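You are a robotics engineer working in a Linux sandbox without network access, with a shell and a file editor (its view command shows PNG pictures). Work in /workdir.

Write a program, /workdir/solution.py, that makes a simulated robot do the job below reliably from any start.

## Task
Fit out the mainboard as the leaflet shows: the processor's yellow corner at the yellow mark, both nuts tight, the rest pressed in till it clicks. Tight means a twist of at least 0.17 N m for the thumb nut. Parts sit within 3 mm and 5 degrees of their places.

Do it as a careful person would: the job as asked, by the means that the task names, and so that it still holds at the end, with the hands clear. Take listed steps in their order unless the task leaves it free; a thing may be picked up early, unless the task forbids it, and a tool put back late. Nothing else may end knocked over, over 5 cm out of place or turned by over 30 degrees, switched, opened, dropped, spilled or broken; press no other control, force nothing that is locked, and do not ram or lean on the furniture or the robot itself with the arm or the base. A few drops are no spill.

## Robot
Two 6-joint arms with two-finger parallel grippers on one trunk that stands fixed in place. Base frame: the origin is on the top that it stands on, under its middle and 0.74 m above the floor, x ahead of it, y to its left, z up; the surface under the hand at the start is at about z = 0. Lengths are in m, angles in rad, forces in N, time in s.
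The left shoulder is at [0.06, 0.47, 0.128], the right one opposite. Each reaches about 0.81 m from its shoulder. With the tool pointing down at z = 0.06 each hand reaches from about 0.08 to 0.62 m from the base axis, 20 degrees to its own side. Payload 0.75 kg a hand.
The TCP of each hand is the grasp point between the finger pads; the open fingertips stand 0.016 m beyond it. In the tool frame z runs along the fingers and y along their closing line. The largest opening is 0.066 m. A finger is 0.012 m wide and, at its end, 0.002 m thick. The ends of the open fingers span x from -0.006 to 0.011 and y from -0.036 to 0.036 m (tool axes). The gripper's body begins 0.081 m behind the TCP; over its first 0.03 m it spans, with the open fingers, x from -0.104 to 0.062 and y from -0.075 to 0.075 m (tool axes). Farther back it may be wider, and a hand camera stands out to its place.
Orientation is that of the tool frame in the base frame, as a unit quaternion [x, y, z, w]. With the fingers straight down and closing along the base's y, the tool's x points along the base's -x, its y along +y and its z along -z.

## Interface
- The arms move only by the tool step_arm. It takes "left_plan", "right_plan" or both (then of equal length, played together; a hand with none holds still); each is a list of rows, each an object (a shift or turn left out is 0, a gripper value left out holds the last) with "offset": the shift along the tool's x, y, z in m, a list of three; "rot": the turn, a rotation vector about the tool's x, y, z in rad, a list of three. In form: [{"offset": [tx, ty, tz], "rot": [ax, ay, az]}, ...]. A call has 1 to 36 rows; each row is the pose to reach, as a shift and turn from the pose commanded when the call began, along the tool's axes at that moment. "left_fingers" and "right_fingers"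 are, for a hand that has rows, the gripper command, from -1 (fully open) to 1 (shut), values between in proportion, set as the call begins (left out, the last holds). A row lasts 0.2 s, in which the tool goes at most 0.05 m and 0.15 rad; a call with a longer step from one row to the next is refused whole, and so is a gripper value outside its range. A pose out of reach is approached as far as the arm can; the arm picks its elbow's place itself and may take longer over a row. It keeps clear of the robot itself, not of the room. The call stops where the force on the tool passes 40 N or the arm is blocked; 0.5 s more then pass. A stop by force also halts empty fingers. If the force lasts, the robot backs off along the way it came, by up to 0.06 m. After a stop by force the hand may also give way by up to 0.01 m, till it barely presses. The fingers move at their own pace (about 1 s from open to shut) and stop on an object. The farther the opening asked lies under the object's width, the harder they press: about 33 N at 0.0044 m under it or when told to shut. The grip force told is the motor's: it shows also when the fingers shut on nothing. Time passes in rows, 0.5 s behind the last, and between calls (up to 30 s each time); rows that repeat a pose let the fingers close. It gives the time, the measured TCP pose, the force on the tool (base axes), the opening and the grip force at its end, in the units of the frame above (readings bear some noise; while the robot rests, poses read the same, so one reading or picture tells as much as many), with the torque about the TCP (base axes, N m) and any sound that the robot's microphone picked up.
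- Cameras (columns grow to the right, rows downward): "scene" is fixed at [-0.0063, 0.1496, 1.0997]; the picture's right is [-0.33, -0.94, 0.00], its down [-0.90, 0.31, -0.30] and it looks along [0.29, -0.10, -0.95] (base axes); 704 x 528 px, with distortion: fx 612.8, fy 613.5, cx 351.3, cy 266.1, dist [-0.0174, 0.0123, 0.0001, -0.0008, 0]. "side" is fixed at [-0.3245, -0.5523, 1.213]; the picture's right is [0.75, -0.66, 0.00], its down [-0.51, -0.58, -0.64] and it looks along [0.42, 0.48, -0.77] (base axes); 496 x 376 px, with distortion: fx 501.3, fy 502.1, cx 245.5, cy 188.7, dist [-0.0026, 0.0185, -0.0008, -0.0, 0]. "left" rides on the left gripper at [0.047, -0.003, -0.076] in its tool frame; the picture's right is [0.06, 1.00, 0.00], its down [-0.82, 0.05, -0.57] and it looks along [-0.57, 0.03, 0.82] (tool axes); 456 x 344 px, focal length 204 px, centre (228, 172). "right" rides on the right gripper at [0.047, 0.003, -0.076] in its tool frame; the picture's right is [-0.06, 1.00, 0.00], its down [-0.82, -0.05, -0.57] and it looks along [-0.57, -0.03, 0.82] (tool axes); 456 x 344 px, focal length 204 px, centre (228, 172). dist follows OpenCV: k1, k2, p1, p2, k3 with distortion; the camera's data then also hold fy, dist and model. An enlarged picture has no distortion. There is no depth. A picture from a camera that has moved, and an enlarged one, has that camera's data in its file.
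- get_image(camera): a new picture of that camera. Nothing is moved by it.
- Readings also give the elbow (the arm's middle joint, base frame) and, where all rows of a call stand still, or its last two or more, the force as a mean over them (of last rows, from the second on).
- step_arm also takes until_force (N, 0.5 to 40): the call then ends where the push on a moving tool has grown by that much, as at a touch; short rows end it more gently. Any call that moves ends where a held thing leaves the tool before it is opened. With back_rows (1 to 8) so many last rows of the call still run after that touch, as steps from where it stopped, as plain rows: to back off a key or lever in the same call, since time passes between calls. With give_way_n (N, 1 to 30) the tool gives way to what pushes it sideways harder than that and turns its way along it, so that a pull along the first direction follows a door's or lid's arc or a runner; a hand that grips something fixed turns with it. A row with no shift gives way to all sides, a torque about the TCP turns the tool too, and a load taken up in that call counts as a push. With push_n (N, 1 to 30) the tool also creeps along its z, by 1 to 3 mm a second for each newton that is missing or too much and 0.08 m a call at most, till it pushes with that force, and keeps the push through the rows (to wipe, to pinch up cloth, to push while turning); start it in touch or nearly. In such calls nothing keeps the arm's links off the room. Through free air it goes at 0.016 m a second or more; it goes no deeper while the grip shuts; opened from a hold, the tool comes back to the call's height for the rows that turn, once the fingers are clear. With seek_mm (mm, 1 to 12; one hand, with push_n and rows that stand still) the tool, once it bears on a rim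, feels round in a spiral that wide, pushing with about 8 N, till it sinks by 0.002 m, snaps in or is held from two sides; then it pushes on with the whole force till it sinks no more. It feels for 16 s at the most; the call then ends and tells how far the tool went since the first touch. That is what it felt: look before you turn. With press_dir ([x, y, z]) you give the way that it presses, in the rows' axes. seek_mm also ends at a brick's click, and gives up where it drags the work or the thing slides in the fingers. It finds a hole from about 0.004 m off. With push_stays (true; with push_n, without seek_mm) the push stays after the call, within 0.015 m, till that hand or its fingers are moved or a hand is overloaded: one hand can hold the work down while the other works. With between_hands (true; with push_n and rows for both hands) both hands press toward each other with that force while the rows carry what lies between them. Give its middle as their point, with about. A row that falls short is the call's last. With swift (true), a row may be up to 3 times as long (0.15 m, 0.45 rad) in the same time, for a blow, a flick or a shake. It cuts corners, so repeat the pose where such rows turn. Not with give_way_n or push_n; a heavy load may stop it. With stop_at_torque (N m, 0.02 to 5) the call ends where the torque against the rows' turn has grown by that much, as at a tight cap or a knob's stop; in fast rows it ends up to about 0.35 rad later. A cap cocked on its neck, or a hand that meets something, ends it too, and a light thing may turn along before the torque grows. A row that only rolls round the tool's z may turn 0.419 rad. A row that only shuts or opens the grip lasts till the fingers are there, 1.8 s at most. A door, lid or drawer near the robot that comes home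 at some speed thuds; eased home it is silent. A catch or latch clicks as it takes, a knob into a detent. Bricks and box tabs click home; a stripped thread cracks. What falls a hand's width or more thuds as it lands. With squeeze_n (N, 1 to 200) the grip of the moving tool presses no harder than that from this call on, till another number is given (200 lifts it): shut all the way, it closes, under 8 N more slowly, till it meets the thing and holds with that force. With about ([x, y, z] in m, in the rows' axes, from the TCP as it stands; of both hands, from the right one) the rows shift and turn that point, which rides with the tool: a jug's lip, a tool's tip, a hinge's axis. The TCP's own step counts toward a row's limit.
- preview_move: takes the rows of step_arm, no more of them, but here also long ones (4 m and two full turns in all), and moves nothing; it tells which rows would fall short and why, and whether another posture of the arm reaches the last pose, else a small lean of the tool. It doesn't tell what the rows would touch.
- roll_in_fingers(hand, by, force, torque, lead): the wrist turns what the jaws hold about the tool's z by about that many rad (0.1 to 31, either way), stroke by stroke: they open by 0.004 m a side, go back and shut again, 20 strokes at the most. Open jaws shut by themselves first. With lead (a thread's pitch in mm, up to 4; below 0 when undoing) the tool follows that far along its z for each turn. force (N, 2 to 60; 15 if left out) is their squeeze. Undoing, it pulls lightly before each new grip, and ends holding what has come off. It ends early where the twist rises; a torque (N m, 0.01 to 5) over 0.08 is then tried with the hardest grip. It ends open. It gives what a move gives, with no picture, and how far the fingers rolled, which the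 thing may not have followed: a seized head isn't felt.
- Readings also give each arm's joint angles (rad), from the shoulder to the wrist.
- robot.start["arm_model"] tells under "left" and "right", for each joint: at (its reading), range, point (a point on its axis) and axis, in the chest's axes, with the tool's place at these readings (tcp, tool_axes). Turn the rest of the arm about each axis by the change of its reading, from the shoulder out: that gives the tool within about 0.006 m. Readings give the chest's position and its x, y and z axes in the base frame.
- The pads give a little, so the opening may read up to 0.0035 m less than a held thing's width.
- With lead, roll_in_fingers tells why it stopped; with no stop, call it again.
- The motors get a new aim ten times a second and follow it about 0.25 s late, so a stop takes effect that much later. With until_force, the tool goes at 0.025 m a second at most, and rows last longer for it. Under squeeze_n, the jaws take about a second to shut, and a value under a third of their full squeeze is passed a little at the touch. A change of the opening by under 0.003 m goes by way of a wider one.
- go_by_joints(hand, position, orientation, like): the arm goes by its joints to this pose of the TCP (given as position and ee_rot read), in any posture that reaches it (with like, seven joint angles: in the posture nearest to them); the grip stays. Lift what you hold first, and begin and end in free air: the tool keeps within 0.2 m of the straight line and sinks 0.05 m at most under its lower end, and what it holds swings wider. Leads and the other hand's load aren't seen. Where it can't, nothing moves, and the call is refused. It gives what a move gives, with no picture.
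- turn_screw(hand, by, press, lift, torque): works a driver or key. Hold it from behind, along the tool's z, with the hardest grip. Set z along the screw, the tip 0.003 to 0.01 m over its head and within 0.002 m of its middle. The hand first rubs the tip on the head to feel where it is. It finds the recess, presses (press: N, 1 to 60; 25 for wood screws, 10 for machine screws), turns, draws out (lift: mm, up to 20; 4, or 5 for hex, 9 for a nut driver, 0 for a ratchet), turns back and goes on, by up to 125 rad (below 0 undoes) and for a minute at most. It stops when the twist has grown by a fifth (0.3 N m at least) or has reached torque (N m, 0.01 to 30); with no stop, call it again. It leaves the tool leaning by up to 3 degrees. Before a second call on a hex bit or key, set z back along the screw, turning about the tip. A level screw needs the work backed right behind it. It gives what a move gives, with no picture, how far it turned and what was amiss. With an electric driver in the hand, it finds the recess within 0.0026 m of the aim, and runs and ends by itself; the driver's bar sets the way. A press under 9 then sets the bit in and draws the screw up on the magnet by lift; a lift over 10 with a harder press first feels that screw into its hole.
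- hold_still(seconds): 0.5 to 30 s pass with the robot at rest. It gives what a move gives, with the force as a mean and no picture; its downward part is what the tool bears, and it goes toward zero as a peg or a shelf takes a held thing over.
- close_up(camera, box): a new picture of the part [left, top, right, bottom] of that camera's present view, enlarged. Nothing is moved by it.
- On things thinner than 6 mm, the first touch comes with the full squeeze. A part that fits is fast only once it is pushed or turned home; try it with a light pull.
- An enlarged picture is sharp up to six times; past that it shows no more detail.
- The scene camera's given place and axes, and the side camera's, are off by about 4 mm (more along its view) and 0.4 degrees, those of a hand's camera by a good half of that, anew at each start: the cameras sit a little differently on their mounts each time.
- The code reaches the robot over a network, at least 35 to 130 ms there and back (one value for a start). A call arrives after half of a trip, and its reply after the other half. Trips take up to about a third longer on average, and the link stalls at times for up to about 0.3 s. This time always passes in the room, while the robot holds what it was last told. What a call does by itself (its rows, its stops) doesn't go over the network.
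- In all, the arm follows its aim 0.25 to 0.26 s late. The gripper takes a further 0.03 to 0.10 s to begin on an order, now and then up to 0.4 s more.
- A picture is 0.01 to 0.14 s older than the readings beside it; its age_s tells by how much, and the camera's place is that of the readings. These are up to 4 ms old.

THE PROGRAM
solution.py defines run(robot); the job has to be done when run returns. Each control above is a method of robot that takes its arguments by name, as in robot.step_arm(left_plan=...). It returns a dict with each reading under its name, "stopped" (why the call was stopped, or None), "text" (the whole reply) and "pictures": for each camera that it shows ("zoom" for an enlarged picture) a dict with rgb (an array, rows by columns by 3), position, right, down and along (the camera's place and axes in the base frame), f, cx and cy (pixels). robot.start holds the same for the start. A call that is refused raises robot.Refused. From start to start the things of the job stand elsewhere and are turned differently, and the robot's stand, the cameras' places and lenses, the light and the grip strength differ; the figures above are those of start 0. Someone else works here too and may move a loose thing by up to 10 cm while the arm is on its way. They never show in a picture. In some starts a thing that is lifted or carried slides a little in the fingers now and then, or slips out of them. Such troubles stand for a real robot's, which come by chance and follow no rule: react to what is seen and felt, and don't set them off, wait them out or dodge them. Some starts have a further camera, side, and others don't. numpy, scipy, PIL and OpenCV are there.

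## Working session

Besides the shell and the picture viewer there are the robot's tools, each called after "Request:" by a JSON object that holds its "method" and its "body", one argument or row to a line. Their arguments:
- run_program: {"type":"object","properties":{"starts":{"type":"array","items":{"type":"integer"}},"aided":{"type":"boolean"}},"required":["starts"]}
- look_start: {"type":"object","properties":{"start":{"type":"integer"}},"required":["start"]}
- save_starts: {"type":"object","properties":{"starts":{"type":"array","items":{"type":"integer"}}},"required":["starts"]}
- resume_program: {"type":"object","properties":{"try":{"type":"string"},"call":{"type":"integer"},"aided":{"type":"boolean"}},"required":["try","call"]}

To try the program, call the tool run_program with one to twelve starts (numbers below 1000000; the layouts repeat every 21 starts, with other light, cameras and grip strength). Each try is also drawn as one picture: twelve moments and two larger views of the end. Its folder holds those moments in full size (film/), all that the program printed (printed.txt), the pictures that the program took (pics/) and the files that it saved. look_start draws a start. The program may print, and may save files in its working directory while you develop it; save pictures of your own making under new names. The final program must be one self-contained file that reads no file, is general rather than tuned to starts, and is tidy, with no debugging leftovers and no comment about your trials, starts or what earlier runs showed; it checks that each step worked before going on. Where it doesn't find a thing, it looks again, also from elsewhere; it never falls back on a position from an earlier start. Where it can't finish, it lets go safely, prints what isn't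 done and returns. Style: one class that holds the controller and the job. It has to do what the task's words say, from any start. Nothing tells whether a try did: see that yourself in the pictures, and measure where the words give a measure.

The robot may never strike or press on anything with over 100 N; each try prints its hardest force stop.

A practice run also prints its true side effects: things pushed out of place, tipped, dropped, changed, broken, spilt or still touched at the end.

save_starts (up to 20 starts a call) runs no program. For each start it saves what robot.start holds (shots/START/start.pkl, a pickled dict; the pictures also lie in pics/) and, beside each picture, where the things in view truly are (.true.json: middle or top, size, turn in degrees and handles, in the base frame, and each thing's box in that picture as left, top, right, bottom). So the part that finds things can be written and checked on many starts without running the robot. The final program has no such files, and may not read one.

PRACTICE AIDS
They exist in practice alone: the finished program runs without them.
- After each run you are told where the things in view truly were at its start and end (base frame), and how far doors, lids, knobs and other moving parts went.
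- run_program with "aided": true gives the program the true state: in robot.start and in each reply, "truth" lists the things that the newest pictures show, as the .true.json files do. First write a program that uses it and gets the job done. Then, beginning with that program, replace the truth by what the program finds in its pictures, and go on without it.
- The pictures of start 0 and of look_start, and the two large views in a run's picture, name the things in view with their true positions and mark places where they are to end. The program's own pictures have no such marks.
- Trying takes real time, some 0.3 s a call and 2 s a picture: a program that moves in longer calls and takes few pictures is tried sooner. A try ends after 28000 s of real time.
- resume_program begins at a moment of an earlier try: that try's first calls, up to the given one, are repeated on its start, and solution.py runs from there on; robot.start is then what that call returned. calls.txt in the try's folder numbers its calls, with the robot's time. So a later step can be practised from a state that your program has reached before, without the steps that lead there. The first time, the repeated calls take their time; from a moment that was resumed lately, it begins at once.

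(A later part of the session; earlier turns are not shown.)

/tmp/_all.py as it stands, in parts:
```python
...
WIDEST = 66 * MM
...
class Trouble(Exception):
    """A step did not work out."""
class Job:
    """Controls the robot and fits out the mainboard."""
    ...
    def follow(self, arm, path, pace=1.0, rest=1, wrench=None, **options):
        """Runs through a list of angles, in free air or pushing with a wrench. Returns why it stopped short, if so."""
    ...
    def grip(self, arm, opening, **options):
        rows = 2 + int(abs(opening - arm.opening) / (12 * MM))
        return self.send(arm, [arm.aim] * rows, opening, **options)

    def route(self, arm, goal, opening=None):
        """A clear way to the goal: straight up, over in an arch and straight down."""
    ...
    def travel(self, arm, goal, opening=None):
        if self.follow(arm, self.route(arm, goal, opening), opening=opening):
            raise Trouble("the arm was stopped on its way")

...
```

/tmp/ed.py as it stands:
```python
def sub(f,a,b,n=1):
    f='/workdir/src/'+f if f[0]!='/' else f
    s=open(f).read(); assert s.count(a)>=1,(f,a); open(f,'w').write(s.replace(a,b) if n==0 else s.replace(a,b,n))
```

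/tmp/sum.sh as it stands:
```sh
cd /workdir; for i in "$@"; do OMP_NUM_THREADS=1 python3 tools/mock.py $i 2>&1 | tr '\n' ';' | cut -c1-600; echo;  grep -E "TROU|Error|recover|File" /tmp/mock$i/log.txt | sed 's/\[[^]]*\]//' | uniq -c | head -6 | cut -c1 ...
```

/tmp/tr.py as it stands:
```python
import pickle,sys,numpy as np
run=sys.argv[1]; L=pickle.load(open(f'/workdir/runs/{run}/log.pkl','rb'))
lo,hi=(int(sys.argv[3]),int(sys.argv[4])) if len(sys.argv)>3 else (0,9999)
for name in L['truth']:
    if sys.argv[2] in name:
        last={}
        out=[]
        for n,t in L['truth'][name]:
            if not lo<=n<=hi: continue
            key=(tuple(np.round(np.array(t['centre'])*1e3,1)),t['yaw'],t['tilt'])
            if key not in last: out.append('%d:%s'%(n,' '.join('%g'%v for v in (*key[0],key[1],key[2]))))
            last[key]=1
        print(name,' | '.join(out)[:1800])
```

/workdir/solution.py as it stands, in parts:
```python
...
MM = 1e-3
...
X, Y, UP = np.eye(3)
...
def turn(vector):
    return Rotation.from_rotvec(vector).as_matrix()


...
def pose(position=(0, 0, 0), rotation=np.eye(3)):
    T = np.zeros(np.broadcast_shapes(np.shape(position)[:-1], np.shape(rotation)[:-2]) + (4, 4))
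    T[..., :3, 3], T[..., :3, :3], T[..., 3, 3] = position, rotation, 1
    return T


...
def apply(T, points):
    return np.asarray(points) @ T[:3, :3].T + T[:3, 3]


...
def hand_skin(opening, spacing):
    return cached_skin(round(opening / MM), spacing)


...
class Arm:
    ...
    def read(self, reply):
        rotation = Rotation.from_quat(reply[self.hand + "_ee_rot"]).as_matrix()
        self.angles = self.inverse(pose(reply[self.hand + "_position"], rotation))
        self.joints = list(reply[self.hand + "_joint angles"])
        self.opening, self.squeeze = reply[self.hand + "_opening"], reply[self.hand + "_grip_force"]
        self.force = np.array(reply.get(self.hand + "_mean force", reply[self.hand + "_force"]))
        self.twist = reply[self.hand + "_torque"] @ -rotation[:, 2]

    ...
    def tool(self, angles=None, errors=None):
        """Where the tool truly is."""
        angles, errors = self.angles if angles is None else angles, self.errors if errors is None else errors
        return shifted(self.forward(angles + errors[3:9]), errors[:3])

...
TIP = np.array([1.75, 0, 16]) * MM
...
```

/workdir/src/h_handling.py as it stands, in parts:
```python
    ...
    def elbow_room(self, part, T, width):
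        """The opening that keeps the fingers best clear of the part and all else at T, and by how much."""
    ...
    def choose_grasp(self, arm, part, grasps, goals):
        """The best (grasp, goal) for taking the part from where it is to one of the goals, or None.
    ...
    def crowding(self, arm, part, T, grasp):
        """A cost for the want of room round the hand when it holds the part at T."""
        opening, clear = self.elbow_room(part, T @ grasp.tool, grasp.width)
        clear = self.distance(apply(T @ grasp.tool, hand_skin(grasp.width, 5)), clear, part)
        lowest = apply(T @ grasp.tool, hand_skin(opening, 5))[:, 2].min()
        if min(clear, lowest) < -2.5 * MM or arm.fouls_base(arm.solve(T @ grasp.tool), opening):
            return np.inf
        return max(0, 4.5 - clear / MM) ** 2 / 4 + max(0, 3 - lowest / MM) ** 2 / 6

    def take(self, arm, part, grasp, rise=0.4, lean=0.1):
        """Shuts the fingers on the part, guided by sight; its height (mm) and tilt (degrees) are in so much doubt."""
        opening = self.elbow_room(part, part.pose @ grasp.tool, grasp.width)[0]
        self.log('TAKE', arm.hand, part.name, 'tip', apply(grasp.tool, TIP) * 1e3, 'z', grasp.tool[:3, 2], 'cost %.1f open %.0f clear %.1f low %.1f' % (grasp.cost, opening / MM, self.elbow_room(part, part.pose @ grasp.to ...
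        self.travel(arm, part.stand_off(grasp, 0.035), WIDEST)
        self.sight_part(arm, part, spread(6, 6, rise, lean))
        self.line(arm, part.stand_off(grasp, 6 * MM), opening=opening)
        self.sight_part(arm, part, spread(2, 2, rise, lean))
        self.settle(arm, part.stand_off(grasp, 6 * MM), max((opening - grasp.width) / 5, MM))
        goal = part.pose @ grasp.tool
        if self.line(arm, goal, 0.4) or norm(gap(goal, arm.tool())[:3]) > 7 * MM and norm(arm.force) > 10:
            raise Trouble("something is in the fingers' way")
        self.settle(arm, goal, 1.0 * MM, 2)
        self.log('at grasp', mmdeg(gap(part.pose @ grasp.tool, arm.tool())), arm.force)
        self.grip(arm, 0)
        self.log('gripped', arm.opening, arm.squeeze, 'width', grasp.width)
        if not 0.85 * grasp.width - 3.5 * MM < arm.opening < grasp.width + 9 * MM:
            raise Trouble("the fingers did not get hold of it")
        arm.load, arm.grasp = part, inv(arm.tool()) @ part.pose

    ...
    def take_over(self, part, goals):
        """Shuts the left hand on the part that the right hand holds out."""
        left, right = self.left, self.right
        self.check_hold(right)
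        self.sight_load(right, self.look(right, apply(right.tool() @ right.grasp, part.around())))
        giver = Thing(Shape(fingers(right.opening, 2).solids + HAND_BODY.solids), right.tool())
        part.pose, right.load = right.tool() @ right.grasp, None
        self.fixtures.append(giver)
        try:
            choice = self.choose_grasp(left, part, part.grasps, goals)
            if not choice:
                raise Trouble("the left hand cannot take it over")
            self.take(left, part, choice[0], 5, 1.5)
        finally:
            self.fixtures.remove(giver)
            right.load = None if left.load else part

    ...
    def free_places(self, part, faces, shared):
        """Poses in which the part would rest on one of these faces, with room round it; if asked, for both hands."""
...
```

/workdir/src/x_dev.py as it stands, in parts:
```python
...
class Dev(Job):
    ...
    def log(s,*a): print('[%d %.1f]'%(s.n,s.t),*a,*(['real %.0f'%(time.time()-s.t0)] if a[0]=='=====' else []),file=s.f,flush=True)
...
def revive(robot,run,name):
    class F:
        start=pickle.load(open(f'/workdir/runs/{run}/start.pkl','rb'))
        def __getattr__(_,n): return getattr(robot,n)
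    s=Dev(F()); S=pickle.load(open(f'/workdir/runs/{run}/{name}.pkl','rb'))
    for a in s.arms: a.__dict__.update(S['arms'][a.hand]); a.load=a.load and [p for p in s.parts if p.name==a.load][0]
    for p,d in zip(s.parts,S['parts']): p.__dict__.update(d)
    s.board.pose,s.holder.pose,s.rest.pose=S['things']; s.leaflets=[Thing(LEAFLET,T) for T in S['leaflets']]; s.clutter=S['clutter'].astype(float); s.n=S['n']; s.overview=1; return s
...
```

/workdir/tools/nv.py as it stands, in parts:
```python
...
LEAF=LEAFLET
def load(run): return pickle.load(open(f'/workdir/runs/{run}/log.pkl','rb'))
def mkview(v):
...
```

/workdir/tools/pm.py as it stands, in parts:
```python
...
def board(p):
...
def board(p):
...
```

```bash
cd /workdir && grep -h "TAKE.*card" runs/038_start{0,10,8}/log.txt /tmp/mock0/log.txt | tr -s ' ' | cut -c1-120; awk '/===== sound card 0/,/===== heat/' runs/038_start0/log.txt | grep -E "at grasp|gripped|merits" | head; python3 /tmp/tr.py 038_start0 "sound card" | cut -c1-500
```

```text
[572 883.6] TAKE right network card tip [-32. -5. 25.] z [ 0. -1. 0.] cost 6.2 open 66 clear 8.0 low -1.9
[584 909.7] TAKE left network card tip [ 0. 0. 27.] z [-0.1 0. -0.99] cost 2.5 open 16 clear 3.4 low 127.3
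[647 1013.8] TAKE right sound card tip [-32. 5. 25.] z [0. 1. 0.] cost 7.1 open 55 clear -0.6 low 1.1
[658 1032.8] TAKE left sound card tip [ 0. 0. 27.] z [-0.1 0. -0.99] cost 1.6 open 20 clear 4.2 low 132.4
[539 854.8] TAKE right network card tip [32. -1.6 25. ] z [ 0. -1. 0.] cost 8.7 open 55 clear 2.5 low -0.1
[550 873.5] TAKE left network card tip [ 0. 0. 27.] z [ 0.1 0. -0.99] cost 1.5 open 20 clear 4.6 low 134.0
[600 960.4] TAKE right sound card tip [-32. -5. 25.] z [ 0. -1. 0.] cost 2.2 open 66 clear 8.0 low 2.6
[611 983.2] TAKE left sound card tip [ 0. 0. 27.] z [ 0. 0. -1.] cost 1.8 open 16 clear 3.3 low 133.5
[687 1074.1] TAKE right sound card tip [-32. -5. 25.] z [ 0.5 -0.87 0. ] cost 6.7 open 62 clear 2.7 low -0.0
[698 1096.9] TAKE left sound card tip [ 0. 0. 27.] z [ 0. 0. -1.] cost 1.1 open 24 clear 7.3 low 130.7
[746 1183.2] TAKE right network card tip [-32. -5. 25.] z [ 0. -1. 0.] cost 2.1 open 66 clear 8.0 low 3.0
[756 1206.7] TAKE left network card tip [ 0. 0. 27.] z [ 0. 0. -1.] cost 1.9 open 16 clear 3.8 low 133.6
[282 369.2] TAKE right network card tip [32. -5. 25.] z [ 0.1 -0.99 0. ] cost 3.7 open 66 clear 8.0 low 0.5
[292 392.2] TAKE left network card tip [-12. 0. 27.] z [ 0. 0. -1.] cost 1.8 open 20 clear 4.2 low 131.0
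[320 433.8] TAKE left sound card tip [32. -5. 25.] z [-0.31 -0.95 0. ] cost 11.6 open 55 clear 0.9 low -2.5
[336 463.0] TAKE right sound card tip [32. -5. 25.] z [ 0.1 -0.99 0. ] cost 2.3 open 66 clear 8.0 low 2.5
[345 481.8] TAKE left sound card tip [-12. 0. 27.] z [ 0. 0. -1.] cost 1.8 open 20 clear 4.0 low 130.9
[645 1004.9]   merits [0.8  0.73 0.53 0.48 0.29 0.24 0.14 0.09] [ 0.24 -1.11 -1.06  0.11  0.81  0.68]
[654 1025.8] at grasp [-1.17 -1.53 -1.64 -0.55  0.35  0.06] [2.4 3.6 7.5]
[655 1027.8] gripped 0.0488 33.3 width 0.05
[664 1044.6] at grasp [-0.49  0.39  0.27  0.23  0.05 -0.11] [ 0.7  0.3 -1.1]
[665 1046.0] gripped 0.008 33.1 width 0.008
sound card 1:336 50 10 -10 79 | 232:336 50 10 -9 79 | 306:336 49 10 -9 79 | 655:336 50 10 -11 78 | 656:334 48 49 -11 79 | 657:268 16 140 -1 44 | 659:268 15 141 -1 44 | 666:268 14 141 -1 44 | 667:268 14 142 -1 44 | 668:268 15 142 -1 44 | 670:217 217 89 -88 1 | 673:217 217 61 -88 1 | 674:217 219 61 -88 2 | 677:217 218 62 -88 2 | 678:217 217 56 -89 1 | 679:217 218 61 -88 1 | 680:217 219 60 -88 2 | 682:216 219 60 -88 1 | 683:217 219 61 -89 2 | 684:217 218 56 -88 1 | 685:217 218 55 -88 2 | 686:217 21
```

```bash
cd /workdir && cat > /tmp/e3.py <<'EOF'
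exec(open('/tmp/ed.py').read())
sub('h_handling.py','''        if min(clear, lowest) < -2.5 * MM or''','''        if min(clear, lowest) < -(2.5 + 0.7 * self.setbacks) * MM or''')
EOF
python3 /tmp/e3.py; python3 tools/build.py src/x_dev.py; cat > /tmp/o3.py <<'EOF'
import sys,pickle; sys.path.insert(0,'/workdir')
from solution import *
import os; os.chdir('/tmp')
class R: pass
for run in sys.argv[1:]:
  L=pickle.load(open(f'/workdir/runs/{run}/log.pkl','rb'))
  for name,k in (('network card',8),('sound card',9)):
    s=revive(R(),run,name.replace(' ','_')+'0'); p=s.parts[k]
    p.pose=[n for n in L['notes'] if n['what']=='inspect '+name][0]['pose']
    ends=[g._replace(cost=g.cost+1.2*(abs(g.tool[0,2])<0.05)) for g in p.spare if abs(apply(g.tool,TIP)[0])>0.03 and g.tool[0,2]*g.tool[0,3]<0.003]
    meeting=pose((0.27,0,0.12),turn(-X*np.pi/4)@turn(UP*np.pi*(p.pose[2,1]>0)))
    for tag,c in (('direct',s.choose_grasp(s.left,p,p.grasps,[s.board.pose@p.seats[0]])),('right',s.choose_grasp(s.right,p,ends,[meeting])),('left-lay',s.choose_grasp(s.left,p,p.spare,s.free_places(p,p.faces[1:3],True)))):
        if c:
            g=c[0]; o,cl=s.elbow_room(p,p.pose@g.tool,g.width)
            print(run,name,tag,apply(g.tool,TIP)*1e3,g.tool[:3,2],'cost %.1f open %.0f clear %.1f low %.1f'%(g.cost,o/MM,cl/MM,apply(p.pose@g.tool,hand_skin(o,5))[:,2].min()/MM))
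EOF
OMP_NUM_THREADS=1 python3 /tmp/o3.py 038_start{0,10,8,9} 037_start{0,4} | tr -s ' '
```

```text
1882 lines
038_start0 network card right [-32. -1.6 25. ] [-0.1 -0.99 0. ] cost 7.7 open 66 clear 8.0 low 1.0
038_start0 network card left-lay [ 0. -1.6 25. ] [ 0. -1. 0.] cost 6.1 open 66 clear 8.0 low 0.6
038_start0 sound card right [-32. 5. 25.] [-0.1 0.99 0. ] cost 10.5 open 55 clear -0.8 low 0.6
038_start0 sound card left-lay [-32. 5. 25.] [0. 1. 0.] cost 9.2 open 55 clear -0.6 low 1.1
038_start10 network card right [32. -1.6 25. ] [ 0.1 -0.99 0. ] cost 9.8 open 55 clear 2.5 low -0.3
038_start10 sound card right [-32. -5. 25.] [ 0.1 -0.99 0. ] cost 2.4 open 66 clear 8.0 low 2.5
038_start10 sound card left-lay [ 0. -5. 25.] [ 0. -1. 0.] cost 1.1 open 66 clear 8.0 low 1.3
038_start8 network card right [-32. -5. 25.] [ 0.1 -0.99 0. ] cost 2.5 open 66 clear 8.0 low 2.9
038_start8 network card left-lay [ 0. -5. 25.] [ 0. -1. 0.] cost 0.8 open 66 clear 8.0 low 1.9
038_start8 sound card right [-32. -5. 25.] [ 0.5 -0.87 0. ] cost 7.1 open 62 clear 2.7 low -0.0
038_start8 sound card left-lay [32. -1.6 25. ] [-0.5 -0.87 0. ] cost 16.0 open 62 clear 2.0 low -0.6
038_start9 network card right [-32. -5. 25.] [ 0.1 -0.99 0. ] cost 5.7 open 55 clear 2.5 low -0.6
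038_start9 network card left-lay [-16. -5. 25.] [ 0. -1. 0.] cost 4.9 open 55 clear 2.5 low -1.0
038_start9 sound card right [-32. -5. 25.] [ 0.1 -0.99 0. ] cost 2.9 open 66 clear 8.0 low 4.1
038_start9 sound card left-lay [ 0. -5. 25.] [ 0. -1. 0.] cost 1.0 open 66 clear 8.0 low 9.3
037_start0 network card right [-32. -5. 25.] [ 0.1 -0.99 0. ] cost 7.8 open 58 clear 4.0 low -2.5
037_start0 network card left-lay [ 0. -1.6 25. ] [ 0. -1. 0.] cost 6.5 open 66 clear 8.0 low 0.1
037_start0 sound card right [-32. 5. 25.] [0.1 0.99 0. ] cost 10.2 open 55 clear -0.7 low 0.7
037_start0 sound card left-lay [-32. 5. 25.] [0. 1. 0.] cost 9.2 open 55 clear -0.5 low 0.8
037_start4 network card direct [ 0. 0. 27.] [ 0. 0. -1.] cost 0.4 open 24 clear 8.0 low 36.9
037_start4 sound card right [-32. -5. 25.] [-0.1 -0.99 0. ] cost 7.9 open 55 clear 0.0 low 2.1
```

```bash
cd /workdir && sed -i 's/giver = Thing(Shape(fingers(right.opening, 2)/giver = Thing(Shape(fingers(right.opening, 1)/' src/h_handling.py; grep -hE "leaves|left the|slip|thud" runs/03[4-8]_start*/log.txt | sed 's/^\[[^]]*\]//' | cut -c1-150 | sort | uniq -c | sort -rn | head; grep -lE "leaves|left the|slip|thud" runs/0[23]*_start*/log.txt | tr '\n' ' '; awk '/===== second memory module 0/,/===== second memory module 1/' runs/037_start2/log.txt | grep -vE "board score" | cut -c1-140 | head -24; python3 /tmp/tr.py 037_start2 "memory module" | cut -c1-900
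```

```text
      1  TROUBLE it has slipped out of the fingers
      1    reply step_arm stopped in row 6 (right hand): the held thing left the tool; the commanded pose is now the measured one | stopped in row 6 (right ha
      1    reply step_arm stopped in row 14 (right hand): the held thing left the tool; the commanded pose is now the measured one | stopped in row 14 (right 
runs/020_start12/log.txt runs/034_start1/log.txt runs/037_start2/log.txt [467 747.6] ===== second memory module 0
[469 754.3] fit 80 inspect second memory module score 0.52 count 150
[469 754.3]   merits [0.45 0.4  0.27 0.22] [-0.19  1.14 -0.26  0.01 -0.   -0.  ]
[472 763.3] fit 81 second memory module score 0.62 count 285
[474 765.0] fit 82 second memory module score 0.57 count 238
[477 768.3] at grasp [ 0.64  0.38 -1.   -0.28 -0.12  0.16] [-2.7  8.6 -1. ]
[478 769.7] gripped 0.0058 33.7 width 0.0067
[482 775.5] fit 83 held second memory module score 0.60 count 101
[482 775.5]   firm 0.57 loose 0.60 wild 0.64 [-0.78  0.84 -1.84 -0.88 -1.22 -0.16]
[482 775.5] TROUBLE the board is not where it was seen
[489 792.5] ===== second memory module 1
memory module 1:392 -45 28 -92 0 | 1:391 -85 28 -92 0 | 427:392 -46 28 -92 0 | 428:391 -46 77 -92 0 | 429:388 118 76 -87 0 | 432:388 120 53 -86 1 | 433:387 119 52 -86 1 | 434:387 120 51 -86 0 | 435:387 120 51 -86 1 | 437:387 121 51 -86 1 | 438:387 120 50 -86 1 | 439:387 122 49 -86 1 | 440:388 120 50 -86 1 | 441:388 121 50 -86 1 | 442:388 121 46 -87 1 | 443:388 121 44 -87 1 | 444:388 121 44 -87 0 | 445:388 121 43 -87 1 | 446:387 121 41 -87 2 | 461:387 121 41 -87 0 | 462:387 121 39 -87 1 | 478:391 -86 28 -92 0 | 479:390 -85 68 -92 1 | 480:390 87 78 -87 1 | 483:389 90 100 -87 0 | 484:420 390 115 134 2 | 485:420 391 47 134 2 | 486:420 388 18 134 0 | 488:417 392 18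 134 14 | 489:411 398 4 111 90 | 542:387 121 39 -87 0 | 969:387 119 39 -87 5 | 970:388 119 39 -87 6 | 972:387 120 39 -87 3 | 975:387 120 39 -87 2 | 1000:387 120 39 -87 1
```

```bash
cd /workdir && grep -B6 -A3 "left the tool" runs/020_start12/log.txt runs/034_start1/log.txt | cut -c1-170 | head -30; grep -l "left the tool" runs/*/calls.txt runs/*/printed.txt | tr '\n' ' '; python3 - <<'EOF'
import pickle
L=pickle.load(open('/workdir/runs/034_start1/log.pkl','rb'))
for c in L['calls']:
    if 'left the tool' in c[-1]: print(c[0],c[-1][:900]); n=c[0]
for k in('network card','sound card'):
    print(k,[(a,t['centre'],t['tilt']) for a,t in L['truth'][k] if n-3<=a<=n+2])
EOF
```

```text
runs/020_start12/log.txt-[52 76.6] SEATED  processor [ 0.19  0.1  -0.54 -0.22 -0.02 -0.17] ([0.324, 0.165, 0.026], 2.0, 0)
runs/020_start12/log.txt-[52 76.6] ===== cooler tilt 0.0
runs/020_start12/log.txt-[54 81.0] fit 14 cooler score 0.52 count 171 sd [0.08 0.14 0.28 0.27 0.22 0.13]
runs/020_start12/log.txt-[56 82.8] fit 15 cooler score 0.48 count 166 sd [0.09 0.16 0.24 0.31 0.21 0.15]
runs/020_start12/log.txt-[58 85.8] at grasp [ 0.49 -0.45  0.18 -0.13  0.31  0.24]
runs/020_start12/log.txt-[59 88.3] gripped 0.0516 24.8 width 0.052000000000000005
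runs/020_start12/log.txt:[60 91.0]   reply step_arm stopped in row 7 (left hand): the held thing left the tool; the commanded pose is now the measured one | stopped in ro
runs/020_start12/log.txt-[63 95.9] fit 16 held cooler score 0.09 count 183 sd [0.27 0.13 0.42 0.46 0.47 0.4 ]
runs/020_start12/log.txt-[63 95.9] TROUBLE it is no longer in the fingers
--
runs/034_start1/log.txt-[124 198.9] DONE sound card
runs/034_start1/log.txt-[124 198.9] ===== network card
runs/034_start1/log.txt-[127 211.1] fit 26 network card score 0.74 count 396 sd [0.15 0.04 0.52 0.52 0.5  0.1 ]
runs/034_start1/log.txt-[129 213.0] fit 27 network card score 0.76 count 282 sd [0.17 0.05 0.52 0.59 0.55 0.14]
runs/034_start1/log.txt-[132 216.4] at grasp [-0.54 -0.34  1.34 -0.16  0.26  0.01] [ 0.6  3.3 -0.4]
runs/034_start1/log.txt-[133 218.6] gripped 0.049 31.0 width 0.05
runs/034_start1/log.txt:[135 224.2]   reply step_arm stopped in row 14 (right hand): the held thing left the tool; the commanded pose is now the measured one | stopped in
runs/034_start1/log.txt-[135 224.2] TROUBLE the arm was stopped on its way
135 time: 224.2
left_position: [0.1942, 0.6024, 0.3031]
left_ee_rot: [-0.376, 0.926, 0.036, -0.004]
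left_force: [1.5, -0.3, -0.2]
left_mean force: [0.49, -0.31, -0.47]
left_torque: [0.05, -0.01, 0.04]
left_opening: 0.0661
left_grip_force: 0.1
left_joint angles: [-0.703, -0.538, 0.0, 1.817, -0.073, 1.847, 0.047]
left_elbow: [-0.0182, 0.4041, 0.416]
right_position: [0.3062, 0.0111, 0.14]
right_ee_rot: [-0.032, 0.927, 0.373, 0.018]
right_force: [0.2, -1.0, -1.0]
right_mean force: [4.27, 5.6, -0.2]
right_torque: [0.06, 0.02, -0.04]
right_opening: 0.0
right_grip_force: 24.1
right_joint angles: [0.951, 0.291, 0.0, 1.669, 0.717, 0.641, 0.415]
right_elbow: [0.143, -0.353, 0.3981]
right joints allow a turn about the tool's z of: [2.618, -3.491]
chest position: [-0.0, -0.0001, 0.1281]
chest axes: [[1.0, 0.0, 0.0], [0.0, 1.0, 0.0], [0.0, 0.0, 1.0]]
stopped in row 14 (right hand): the held thing left th
network card [(132, [0.142, 0.024, 0.006], 90), (133, [0.142, 0.025, 0.006], 90), (134, [0.141, 0.021, 0.051], 91), (135, [0.287, 0.037, 0.024], 82)]
sound card [(132, [0.255, 0.207, 0.049], 2), (133, [0.255, 0.207, 0.049], 2), (134, [0.255, 0.207, 0.049], 2), (135, [0.255, 0.207, 0.049], 2)]
```

```bash
cd /workdir && cat > /tmp/xdrop.py <<'EOF'
def _travel(s,arm,goal,opening=None):
    if not hasattr(s,'todrop'):
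        s.rng=np.random.RandomState(int(abs(sum(s.robot.start['left_position'])*1e4+s.robot.start['pictures']['scene']['f']*100))%100000)
        s.todrop=[s.parts[i] for i in s.rng.choice(12,3,False,np.array([.5,.7,.5,.7,1,1,1,1,.5,.5,1,1.6])/10)]
        s.log('TODROP',[p.name for p in s.todrop])
    if arm.load in s.todrop:
        s.todrop.remove(arm.load)
        path=s.route(arm,goal,opening); k=int(len(path)*s.rng.uniform(0,0.8))
        if k>1: s.follow(arm,path[:k])
        s.log('DROPPED',arm.load.name,apply(arm.tool()@arm.grasp,arm.load.shape.middle)*1e3)
        s.grip(arm,min(arm.opening+12*MM,WIDEST)); s.grip(arm,0)
        raise Trouble('the arm was stopped on its way')
    return Job.travel(s,arm,goal,opening)
Dev.travel=_travel
EOF
python3 tools/build.py src/x_dev.py; bash /tmp/sum.sh 1 | head -5; python3 tools/build.py src/x_dev.py /tmp/xdrop.py; cp -r src /tmp/src_ctx10b
```

```text
1882 lines
The mainboard is fitted out.;mock 1 sim 602 s, cpu 16 s;

1897 lines
```

Request:
{"method": "run_program", "body": {
  "starts": [15,19,7,16],
  "aided": true
}}

```text
start 15: the program ran to its end; ended at 1615 s after 948 calls; force stops 0; side effects: none; picture: runs/039_start15/film.png
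truly, at the start (base frame, m): mainboard test rig middle [0.244, 0.167, 0.026], turned -178.0 degrees; processor middle [0.163, 0.314, 0.017], turned -98.0 degrees; processor cooler middle [0.372, 0.341, 0.021], turned -98.0 degrees; thumb nut middle [0.445, 0.258, 0.008], turned -120.0 degrees; thumb nut middle [0.476, 0.329, 0.008], turned 118.0 degrees; cooler fan middle [0.226, 0.457, 0.008], turned -3.0 degrees; memory module middle [0.344, 0.002, 0.028], turned -89.0 degrees; memory module middle [0.344, -0.038, 0.028], turned -89.0 degrees; network card middle [0.422, 0.159, 0.006], turned 2.0 degrees; sound card middle [0.183, -0.001, 0.015], turned -95.0 degrees; chip heat sink middle [0.25, 0.369, 0.008], turned -11.0 degrees; boot stick middle [0.345, -0.074, 0.029], turned -89.0 degrees; beeper middle [0.403, 0.102, 0.007], turned 46.0 degrees; card holder middle [0.314, -0.029, 0.008], turned -89.0 degrees; ball top middle [0.33, -0.175, 0.016], turned -90.0 degrees; small orange button middle [0.395, -0.185, 0.015], turned -90.0 degrees
truly, at the end (base frame, m): mainboard test rig middle [0.244, 0.167, 0.026], turned -178.0 degrees; processor middle [0.267, 0.146, 0.026], turned -178.0 degrees; processor cooler middle [0.267, 0.147, 0.05], turned -176.0 degrees; thumb nut middle [0.269, 0.103, 0.042], turned 73.0 degrees; thumb nut middle [0.266, 0.189, 0.042], turned 54.0 degrees; cooler fan middle [0.267, 0.147, 0.073], turned -86.0 degrees; memory module middle [0.17, 0.147, 0.039], turned -178.0 degrees; memory module middle [0.307, 0.05, 0.004], turned 84.0 degrees; network card middle [0.279, 0.216, 0.049], turned -178.0 degrees; sound card middle [0.278, 0.244, 0.049], turned -178.0 degrees; chip heat sink middle [0.205, 0.235, 0.029],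 turned 2.0 degrees; boot stick middle [0.169, 0.232, 0.046], turned 3.0 degrees; beeper middle [0.222, 0.196, 0.029], turned 48.0 degrees; address label middle [0.203, 0.645, 0.075], turned -90.0 degrees; label feeder middle [0.246, 0.645, 0.038], turned -90.0 degrees; switch box middle [0.045, 0.63, 0.009], turned -90.0 degrees
Not done: the first memory module (neither hand can take it).

start 19: the program ran to its end; ended at 1417 s after 907 calls; force stops 0; side effects: none; picture: runs/039_start19/film.png
truly, at the start (base frame, m): mainboard test rig middle [0.349, 0.19, 0.026], turned -95.0 degrees; processor middle [0.185, 0.274, 0.017], turned -91.0 degrees; processor cooler middle [0.135, 0.068, 0.021], turned 30.0 degrees; thumb nut middle [0.462, 0.341, 0.008], turned 87.0 degrees; thumb nut middle [0.362, 0.38, 0.008], turned 21.0 degrees; cooler fan middle [0.271, 0.478, 0.008], turned 34.0 degrees; memory module middle [0.354, -0.018, 0.028], turned -88.0 degrees; memory module middle [0.356, -0.058, 0.028], turned -88.0 degrees; network card middle [0.123, 0.208, 0.006], turned -74.0 degrees; sound card middle [0.238, -0.135, 0.015], turned 4.0 degrees; chip heat sink middle [0.384, 0.454, 0.008], turned -37.0 degrees; boot stick middle [0.357, -0.094, 0.029], turned -88.0 degrees; beeper middle [0.469, 0.422, 0.007], turned 19.0 degrees; card holder middle [0.325, -0.049, 0.008], turned -88.0 degrees; ball top middle [0.33, -0.175, 0.016], turned -90.0 degrees; small orange button middle [0.395, -0.185, 0.015], turned -90.0 degrees
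truly, at the end (base frame, m): mainboard test rig middle [0.349, 0.19, 0.026], turned -95.0 degrees; processor middle [0.373, 0.21, 0.026], turned -95.0 degrees; processor cooler middle [0.372, 0.209, 0.05], turned 85.0 degrees; thumb nut middle [0.416, 0.206, 0.042], turned 53.0 degrees; thumb nut middle [0.33, 0.214, 0.042], turned -19.0 degrees; cooler fan middle [0.372, 0.209, 0.073], turned -5.0 degrees; memory module middle [0.363, 0.143, 0.039], turned -95.0 degrees; memory module middle [0.361, 0.114, 0.039], turned -95.0 degrees; network card middle [0.304, 0.231, 0.05], turned -95.0 degrees; sound card middle [0.276, 0.233, 0.05], turned -95.0 degrees; chip heat sink middle [0.277, 0.159, 0.029], turned 85.0 degrees; boot stick middle [0.275, 0.122, 0.046], turned -94.0 degrees; beeper middle [0.317, 0.172, 0.029], turned -29.0 degrees; address label middle [0.203, 0.645, 0.075], turned -90.0 degrees; label feeder middle [0.246, 0.645, 0.038], turned -90.0 degrees; switch box middle [0.045, 0.63, 0.009], turned -90.0 degrees
truly, parts that move: blue mailer right inner wall turns from 90 (shut) to 0 (open) degrees: -0 at the start, -0 to -0 on the way, -0 at the end
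The mainboard is fitted out.

start 7: the program ran to its end; ended at 2213 s after 1436 calls; force stops 0; side effects: rig rest tipped; picture: runs/039_start7/film.png
truly, at the start (base frame, m): mainboard test rig middle [0.33, 0.17, 0.026], turned -90.0 degrees; processor middle [0.303, 0.368, 0.017], turned -126.0 degrees; processor cooler middle [0.137, 0.108, 0.021], turned 42.0 degrees; thumb nut middle [0.383, 0.35, 0.008], turned -132.0 degrees; thumb nut middle [0.293, 0.428, 0.008], turned 119.0 degrees; cooler fan middle [0.497, 0.454, 0.008], turned -167.0 degrees; memory module middle [0.412, -0.016, 0.028], turned -91.0 degrees; memory module middle [0.411, -0.056, 0.028], turned -91.0 degrees; network card middle [0.222, -0.09, 0.006], turned -120.0 degrees; sound card middle [0.461, 0.095, 0.011], turned -80.0 degrees; chip heat sink middle [0.174, 0.339, 0.008], turned 6.0 degrees; boot stick middle [0.41, -0.092, 0.029], turned -91.0 degrees; beeper middle [0.474, 0.179, 0.007], turned -134.0 degrees; card holder middle [0.381, -0.045, 0.008], turned -91.0 degrees; ball top middle [0.33, -0.175, 0.016], turned -90.0 degrees; small orange button middle [0.395, -0.185, 0.015], turned -90.0 degrees
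truly, at the end (base frame, m): mainboard test rig middle [0.321, 0.192, 0.026], turned -84.0 degrees; processor middle [0.34, 0.217, 0.026], turned -84.0 degrees; processor cooler middle [0.341, 0.218, 0.05], turned 96.0 degrees; thumb nut middle [0.382, 0.221, 0.042], turned 112.0 degrees; thumb nut middle [0.297, 0.212, 0.042], turned 90.0 degrees; cooler fan middle [0.341, 0.218, 0.073], turned 97.0 degrees; memory module middle [0.347, 0.12, 0.039], turned -84.0 degrees; memory module middle [0.344, 0.149, 0.04], turned -84.0 degrees; network card middle [0.269, 0.224, 0.049], turned -84.0 degrees; sound card middle [0.241, 0.222, 0.049], turned -84.0 degrees; chip heat sink middle [0.256, 0.148, 0.029], turned -84.0 degrees; boot stick middle [0.261, 0.113, 0.046], turned 96.0 degrees; beeper middle [0.293, 0.168, 0.029], turned 158.0 degrees; address label middle [0.203, 0.645, 0.075], turned -90.0 degrees; label feeder middle [0.246, 0.645, 0.038], turned -90.0 degrees; switch box middle [0.045, 0.63, 0.009], turned -90.0 degrees
truly, parts that move: blue mailer right inner wall turns from 90 (shut) to 0 (open) degrees: -0 at the start, -0 to -0 on the way, -0 at the end
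Not done: the first nut (it is nowhere to be seen).

start 16: the program ran to its end; ended at 2697 s after 1580 calls; force stops 0; side effects: none; picture: runs/039_start16/film.png
truly, at the start (base frame, m): mainboard test rig middle [0.264, 0.17, 0.026], turned 173.0 degrees; processor middle [0.254, 0.336, 0.017], turned -89.0 degrees; processor cooler middle [0.439, 0.1, 0.021], turned -12.0 degrees; thumb nut middle [0.327, 0.378, 0.008], turned -54.0 degrees; thumb nut middle [0.421, 0.453, 0.008], turned 97.0 degrees; cooler fan middle [0.248, 0.458, 0.008], turned 164.0 degrees; memory module middle [0.376, -0.044, 0.028], turned -96.0 degrees; memory module middle [0.373, -0.083, 0.028], turned -96.0 degrees; network card middle [0.284, -0.064, 0.038], turned -96.0 degrees; sound card middle [0.188, -0.043, 0.006], turned -130.0 degrees; chip heat sink middle [0.441, 0.277, 0.008], turned 22.0 degrees; boot stick middle [0.369, -0.119, 0.029], turned -96.0 degrees; beeper middle [0.363, 0.506, 0.007], turned -97.0 degrees; arcade stick case middle [0.33, -0.44, 0.026], turned -90.0 degrees; leaflet middle [0.629, -0.44, 0.133], turned -90.0 degrees; shaft sleeve middle [0.395, -0.25, 0.016], turned -90.0 degrees
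truly, at the end (base frame, m): mainboard test rig middle [0.265, 0.169, 0.026], turned 173.0 degrees; processor middle [0.284, 0.145, 0.026], turned 173.0 degrees; processor cooler middle [0.285, 0.146, 0.05], turned -7.0 degrees; thumb nut middle [0.279, 0.102, 0.042], turned -158.0 degrees; thumb nut middle [0.289, 0.188, 0.042], turned -46.0 degrees; cooler fan middle [0.285, 0.146, 0.073], turned 83.0 degrees; memory module middle [0.218, 0.157, 0.039], turned 173.0 degrees; memory module middle [0.188, 0.16, 0.039], turned 173.0 degrees; network card middle [0.307, 0.213, 0.05], turned 173.0 degrees; sound card middle [0.309, 0.241, 0.049], turned 173.0 degrees; chip heat sink middle [0.236, 0.242, 0.029], turned 173.0 degrees; boot stick middle [0.201, 0.245, 0.046], turned 173.0 degrees; beeper middle [0.152, -0.008, 0.007], turned 171.0 degrees; address label middle [0.203, 0.645, 0.075], turned -90.0 degrees; label feeder middle [0.246, 0.645, 0.038], turned -90.0 degrees; switch box middle [0.045, 0.63, 0.009], turned -90.0 degrees
truly, parts that move: blue mailer right inner wall turns from 90 (shut) to 0 (open) degrees: -0 at the start, -0 to -0 on the way, -0 at the end
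Not done: the beeper (it is not seen between the fingers).
```

```bash
cd /workdir; cat > tools/ov.sh <<'EOF'
for r in "$@"; do echo "--- $r"; grep -E "=====|TROUBLE|RETRY|MOVED|END|REVIEW|recover|pop|thud|crack|DROPPED|take over failed|Trace|stopped in" runs/$r/log.txt | sed -E 's/ real [0-9]+$//; s/^\[([0-9]+) ([0-9]+)[.][0-9]\]/[\1 \2]/; s/ +/ /g; s/ reply step_arm//; s/memory module/RAM/; s/TROUBLE/T:/' | cut -c1-75 | awk '{printf "%s; ", $0}' | sed 's/===== //g' | cut -c1-${W:-2600}; echo; done
EOF
bash tools/ov.sh 039_start{15,19,7,16}
```

```text
--- 039_start15
[33 81] processor 0; [87 177] cooler 0; [116 219] first nut 0; [130 242] DROPPED first nut [398.7 218.76 124.52]; [131 243] None | heard: thud; [132 245] T: the arm was stopped on its way; [132 245] first nut 1; [292 489] second nut 0; [304 509] T: it has slipped out of the fingers; [304 509] second nut 1; [428 699] beeper 0; [463 746] fan 0; [478 775] DROPPED fan [280.43 365.5 117.19]; [479 777] None | heard: thud; [480 780] T: the arm was stopped on its way; [480 780] fan 1; [528 857] first RAM 0; [540 882] DROPPED first RAM [294.75 19.56 136.06]; [542 886] T: the arm was stopped on its way; [542 886] first RAM 1; [568 937] T: something is in the fingers' way; [570 941] first RAM 2; [583 969] T: something is in the fingers' way; [585 973] first RAM 3; [604 1020] T: the fingers did not get hold of it; [606 1023] first RAM 4; [622 1065] T: something is in the fingers' way; [624 1069] second RAM 0; [677 1158] sound card 0; [731 1253] network card 0; [804 1384] heat sink 0; [834 1427] boot stick 0; [869 1482] REVIEW; [880 1486] first RAM 0; [882 1492] T: neither hand can take it; [884 1499] first RAM 1; [886 1501] T: neither hand can take it; [886 1501] first RAM 2; [888 1507] T: neither hand can take it;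 [888 1507] first RAM 3; [890 1513] T: neither hand can take it; [890 1513] first RAM 4; [903 1544] T: something is in the fingers' way; [905 1548] REVIEW; [920 1557] first RAM 0; [925 1573] T: neither hand can take it; [927 1579] first RAM 1; [929 1582] T: neither hand can take it; [929 1582] first RAM 2; [931 1587] T: neither hand can take it; [931 1587] first RAM 3; [933 1593] T: neither hand can take it; [933 1593] first RAM 4; [935 1599] T: neither hand can take it; [935 1599] REVIEW; [948 1614] END real 2795 cpu 166; 

--- 039_start19
[46 89] processor 0; [99 171] cooler 0; [110 190] DROPPED cooler [189.37 81.64 125.14]; [111 191] None | heard: thud; [112 194] T: the arm was stopped on its way; [112 194] cooler 1; [165 263] first nut 0; [309 473] second nut 0; [435 662] beeper 0; [464 703] fan 0; [497 746] first RAM 0; [552 822] second RAM 0; [567 848] DROPPED second RAM [376.33 -2.37 78.18]; [569 850] T: the arm was stopped on its way; [569 850] second RAM 1; [656 1001] sound card 0; [723 1117] network card 0; [793 1236] heat sink 0; [820 1281] boot stick 0; [832 1302] DROPPED boot stick [355.82 -57. 130.71]; [833 1303] None | heard: thud; [834 1305] T: the arm was stopped on its way; [834 1305] boot stick 1; [890 1401] REVIEW; [907 1416] END real 2475 cpu 140; 

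--- 039_start7
[33 80] processor 0; [84 162] cooler 0; [122 209] first nut 0; [134 232] DROPPED first nut [402.93 232.01 130.28]; [135 234] None | heard: thud; [136 235] T: the arm was stopped on its way; [136 235] first nut 1; [156 263] T: neither hand can take it; [156 263] first nut 2; [172 291] T: it is not seen between the fingers; [178 303] first nut 3; [182 313] T: it is not where it was seen; [182 313] first nut 4; [198 347] T: it is not where it was seen; [200 350] second nut 0; [312 519] beeper 0; [324 545] DROPPED beeper [444.8 155.43 137.65]; [325 546] None | heard: thud; [326 548] T: the arm was stopped on its way; [326 548] beeper 1; [374 619] fan 0; [408 668] first RAM 0; [458 739] second RAM 0; [509 816] network card 0; [575 929] sound card 0; [640 1057] RETRY; [659 1080] RETRY; [683 1108] RETRY; [725 1162] heat sink 0; [759 1214] boot stick 0; [775 1250] DROPPED boot stick [278.75 59.82 109.71]; [777 1253] T: the arm was stopped on its way; [777 1253] boot stick 1; [826 1325] REVIEW; [837 1331] first nut 0; [854 1377] T: the arm was stopped on its way; [856 1379] first nut 1; [864 1412] T: it is not where it was seen; [864 1412] first nut 2; [882 1447] T: it is not where it was seen; [884 1450] first nut 3; [1077 1772] T: it does not get tight; [1079 1780] first nut 4; [1083 1786] BOARD MOVED [-6.18 -7.59 -0.84 0.09 0.05 6.02]; [1083 1786] T: it does not sit in its place; [1083 1786] REVIEW; [1085 1792] BOARD MOVED [-2.86 29.76 -0.51 0.05 -0.46 0.04]; [1097 1799] first nut 0; [1120 1851] T: it is not where it was seen; [1122 1854] first nut 1; [1205 1952] T: it is not where it was seen; [1207 1955] first nut 2; [1290 2045] T: it is nowhere to be seen; [1290 2045] first nut 3; [1340 2107] T: it is nowhere to be seen; [1340 2107] first nut 4; [1423 2200] T: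 it is nowhere to be seen; [1423 2200] REVIEW; [1436 2212] END real 4082 cpu 424; 

--- 039_start16
[32 71] processor 0; [85 163] cooler 0; [129 218] first nut 0; [258 413] second nut 0; [426 644] beeper 0; [438 666] DROPPED beeper [299.17 266.66 90.46]; [440 669] T: the arm was stopped on its way; [440 669] beeper 1; [460 713] T: it is not where it was seen; [460 713] beeper 2; [476 747] T: it is not where it was seen; [476 747] beeper 3; [507 810] T: it is not where it was seen; [507 810] beeper 4; [537 848] T: it is not seen between the fingers; [543 860] fan 0; [557 884] DROPPED fan [264.92 438.18 94.96]; [559 888] T: the arm was stopped on its way; [559 888] fan 1; [611 956] first RAM 0; [623 983] stopped in row 19 (left hand): the held thing left the tool; the ; [623 983] T: the arm was stopped on its way; [623 983] first RAM 1; [696 1095] second RAM 0; [712 1136] T: neither hand can take it; [712 1136] second RAM 1; [714 1142] T: neither hand can take it; [716 1148] second RAM 2; [722 1159] T: it is not where it was seen; [724 1163] second RAM 3; [807 1342] T: it is nowhere to be seen; [807 1342] second RAM 4; [890 1525] T: it is nowhere to be seen; [890 1525] network card 0; [926 1572] sound card 0; [976 1658] RETRY; [994 1680] RETRY; [1034 1730] heat sink 0; [1065 1779] T: it does not sit in its place; [1067 1783] heat sink 1; [1107 1844] boot stick 0; [1143 1892] REVIEW; [1153 1895] beeper 0; [1171 1930] T: it is not seen between the fingers; [1177 1946] beeper 1; [1193 1973] T: it is not seen between the fingers; [1199 1989] beeper 2; [1214 2018] T: it is not seen between the fingers; [1220 2031] beeper 3; [1235 2057] T: it is not seen between the fingers; [1241 2074] beeper 4; [1255 2106] T: it is not seen between the fingers; [1261 2120] second RAM 0; [1352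 2311] DROPPED second RAM [237.29 56.27 141.81]; [1353 2313] None | heard: thud; [1354 2314] T: the arm was stopped on its way; [1354 2314] second RAM 1; [1442 2465] REVIEW; [1453 2468] beeper 0; [1469 2500] T: it is not seen between the fingers; [1475 2513] beeper 1; [1490 2539] T: it is not seen between the fingers; [1497 2556] beeper 2; [1510 2586] T: it is not seen between the fingers; [1516 2600] beeper 3; [1537 2629] T: it is not seen between the fingers; [1543 2646] beeper 4; [1561 2671] T: it is not seen between the fingers; [1567 2686] REVIEW; [1580 2696] END real 4815 cpu 699; 
```

```bash
cd /workdir && awk '/DROPPED first mem/,/===== second mem/' runs/039_start15/log.txt | grep -vE "board score|spot" | tr -s ' ' | cut -c1-150 | head -50; python3 /tmp/tr.py 039_start15 "memory module" 538 625 | cut -c1-900; python3 /tmp/tr.py 039_start15 "card holder" | cut -c1-300
```

```text
[540 882.9] DROPPED first memory module [294.75 19.56 136.06]
[542 886.2] TROUBLE the arm was stopped on its way
[542 886.2] ===== first memory module 1 real 1598
[544 890.5] fit 86 inspect first memory module score 0.06 count 176
[544 890.5] merits [ 0.01 -0.01 0.01 -0.01] [ -2.36 -2.38 -0.02 -0.02 -0.38 179.02]
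[546 893.9] fit 87 inspect first memory module score 0.09 count 220
[546 893.9] merits [ 0.02 0. 0.02 -0. ] [ 3.26 -1.69 -0.01 0.01 0.36 -179.53]
[558 901.7] identify False first memory module 0.32 (array([301., 59., 6.]), array([0. , 1. , 0.2]))
[560 921.0] fit 88 inspect first memory module score 0.56 count 215
[560 921.0] merits [0.5 0.44 0.31 0.26 0.08 0.04 0.05 0.02] [-1.46 -0.04 -1.48 -0.92 -0.29 -0.32]
[560 921.0] TAKE left first memory module tip [44. -1.6 18. ] z [ 0.21 -0.98 0. ] cost 19.5 open 41 clear -2.4 low -1.8
[562 930.6] fit 89 first memory module score 0.50 count 257
[564 932.4] fit 90 first memory module score 0.48 count 273
[568 937.2] TROUBLE something is in the fingers' way
[570 941.5] ===== first memory module 2 real 1689
[572 945.6] fit 91 inspect first memory module score 0.59 count 207
[572 945.6] merits [0.55 0.48 0.41 0.34 0.08 0.04 0.05 0.01] [-0.3 -0.33 -0.12 0.02 -0.7 -0.1 ]
[574 953.2] TAKE right first memory module tip [-44. -1.6 18. ] z [ 0.41 -0.91 0. ] cost 29.4 open 41 clear -3.7 low -3.1
[577 962.7] fit 92 first memory module score 0.55 count 276
[579 964.7] fit 93 first memory module score 0.56 count 206
[583 969.3] TROUBLE something is in the fingers' way
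[584 971.2] reply step_arm None | right hand out of reach, approached as far as the arm can: row 1 (row 1: the arm can't take that pose from this post
[585 973.4] ===== first memory module 3 real 1736
[590 990.9] fit 94 inspect first memory module score 0.60 count 209
[590 990.9] merits [ 0.46 0.47 0.46 0.4 0.08 -0.01 0.02 -0.01] [ 5.67 0.14 16.86 2.83 -5.53 0.1 ]
[592 998.5] TAKE right first memory module tip [-44. -1.6 18. ] z [ 0.21 -0.98 0. ] cost 7.0 open 41 clear 1.4 low 11.8
[595 1007.8] fit 95 first memory module score 0.47 count 357
[597 1010.1] fit 96 first memory module score 0.47 count 357
[603 1017.8] at grasp [-1.54 -1.7 -7.74 -0.66 0.37 -0.11] [-1.2 -1.3 8.4]
[604 1020.0] gripped 0.0 23.5 width 0.036000000000000004
[604 1020.0] TROUBLE the fingers did not get hold of it
[606 1023.7] ===== first memory module 4 real 1799
[611 1040.4] fit 97 inspect first memory module score 0.54 count 209
[611 1040.4] merits [0.37 0.44 0.28 0.3 0.06 0.04 0.03 0.02] [ -1.76 -1.68 -15.22 -0.74 8.64 -1.09]
[613 1048.1] TAKE right first memory module tip [-44. -1.6 18. ] z [ 0. -1. 0.] cost 23.2 open 41 clear -3.6 low -0.1
[616 1057.4] fit 98 first memory module score 0.55 count 362
[618 1060.7] fit 99 first memory module score 0.52 count 256
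[622 1065.8] TROUBLE something is in the fingers' way
[624 1069.3] ===== second memory module 0 real 1863
memory module 538:344 2 28 -89 0 | 538:344 -38 28 -89 0 | 539:344 3 28 -89 0 | 539:344 -36 71 -89 1 | 540:300 11 136 -125 4 | 541:344 -1 29 -89 15 | 541:307 52 6 -88 78 | 565:307 52 6 -88 79 | 605:307 50 5 -88 82 | 606:306 50 5 -89 82 | 622:344 -2 29 -89 17 | 623:344 -2 29 -89 16 | 623:307 50 4 84 90
card holder 15:314 -29 8 -89 0 | 539:314 -28 8 -89 0 | 639:315 -29 8 -89 0
```

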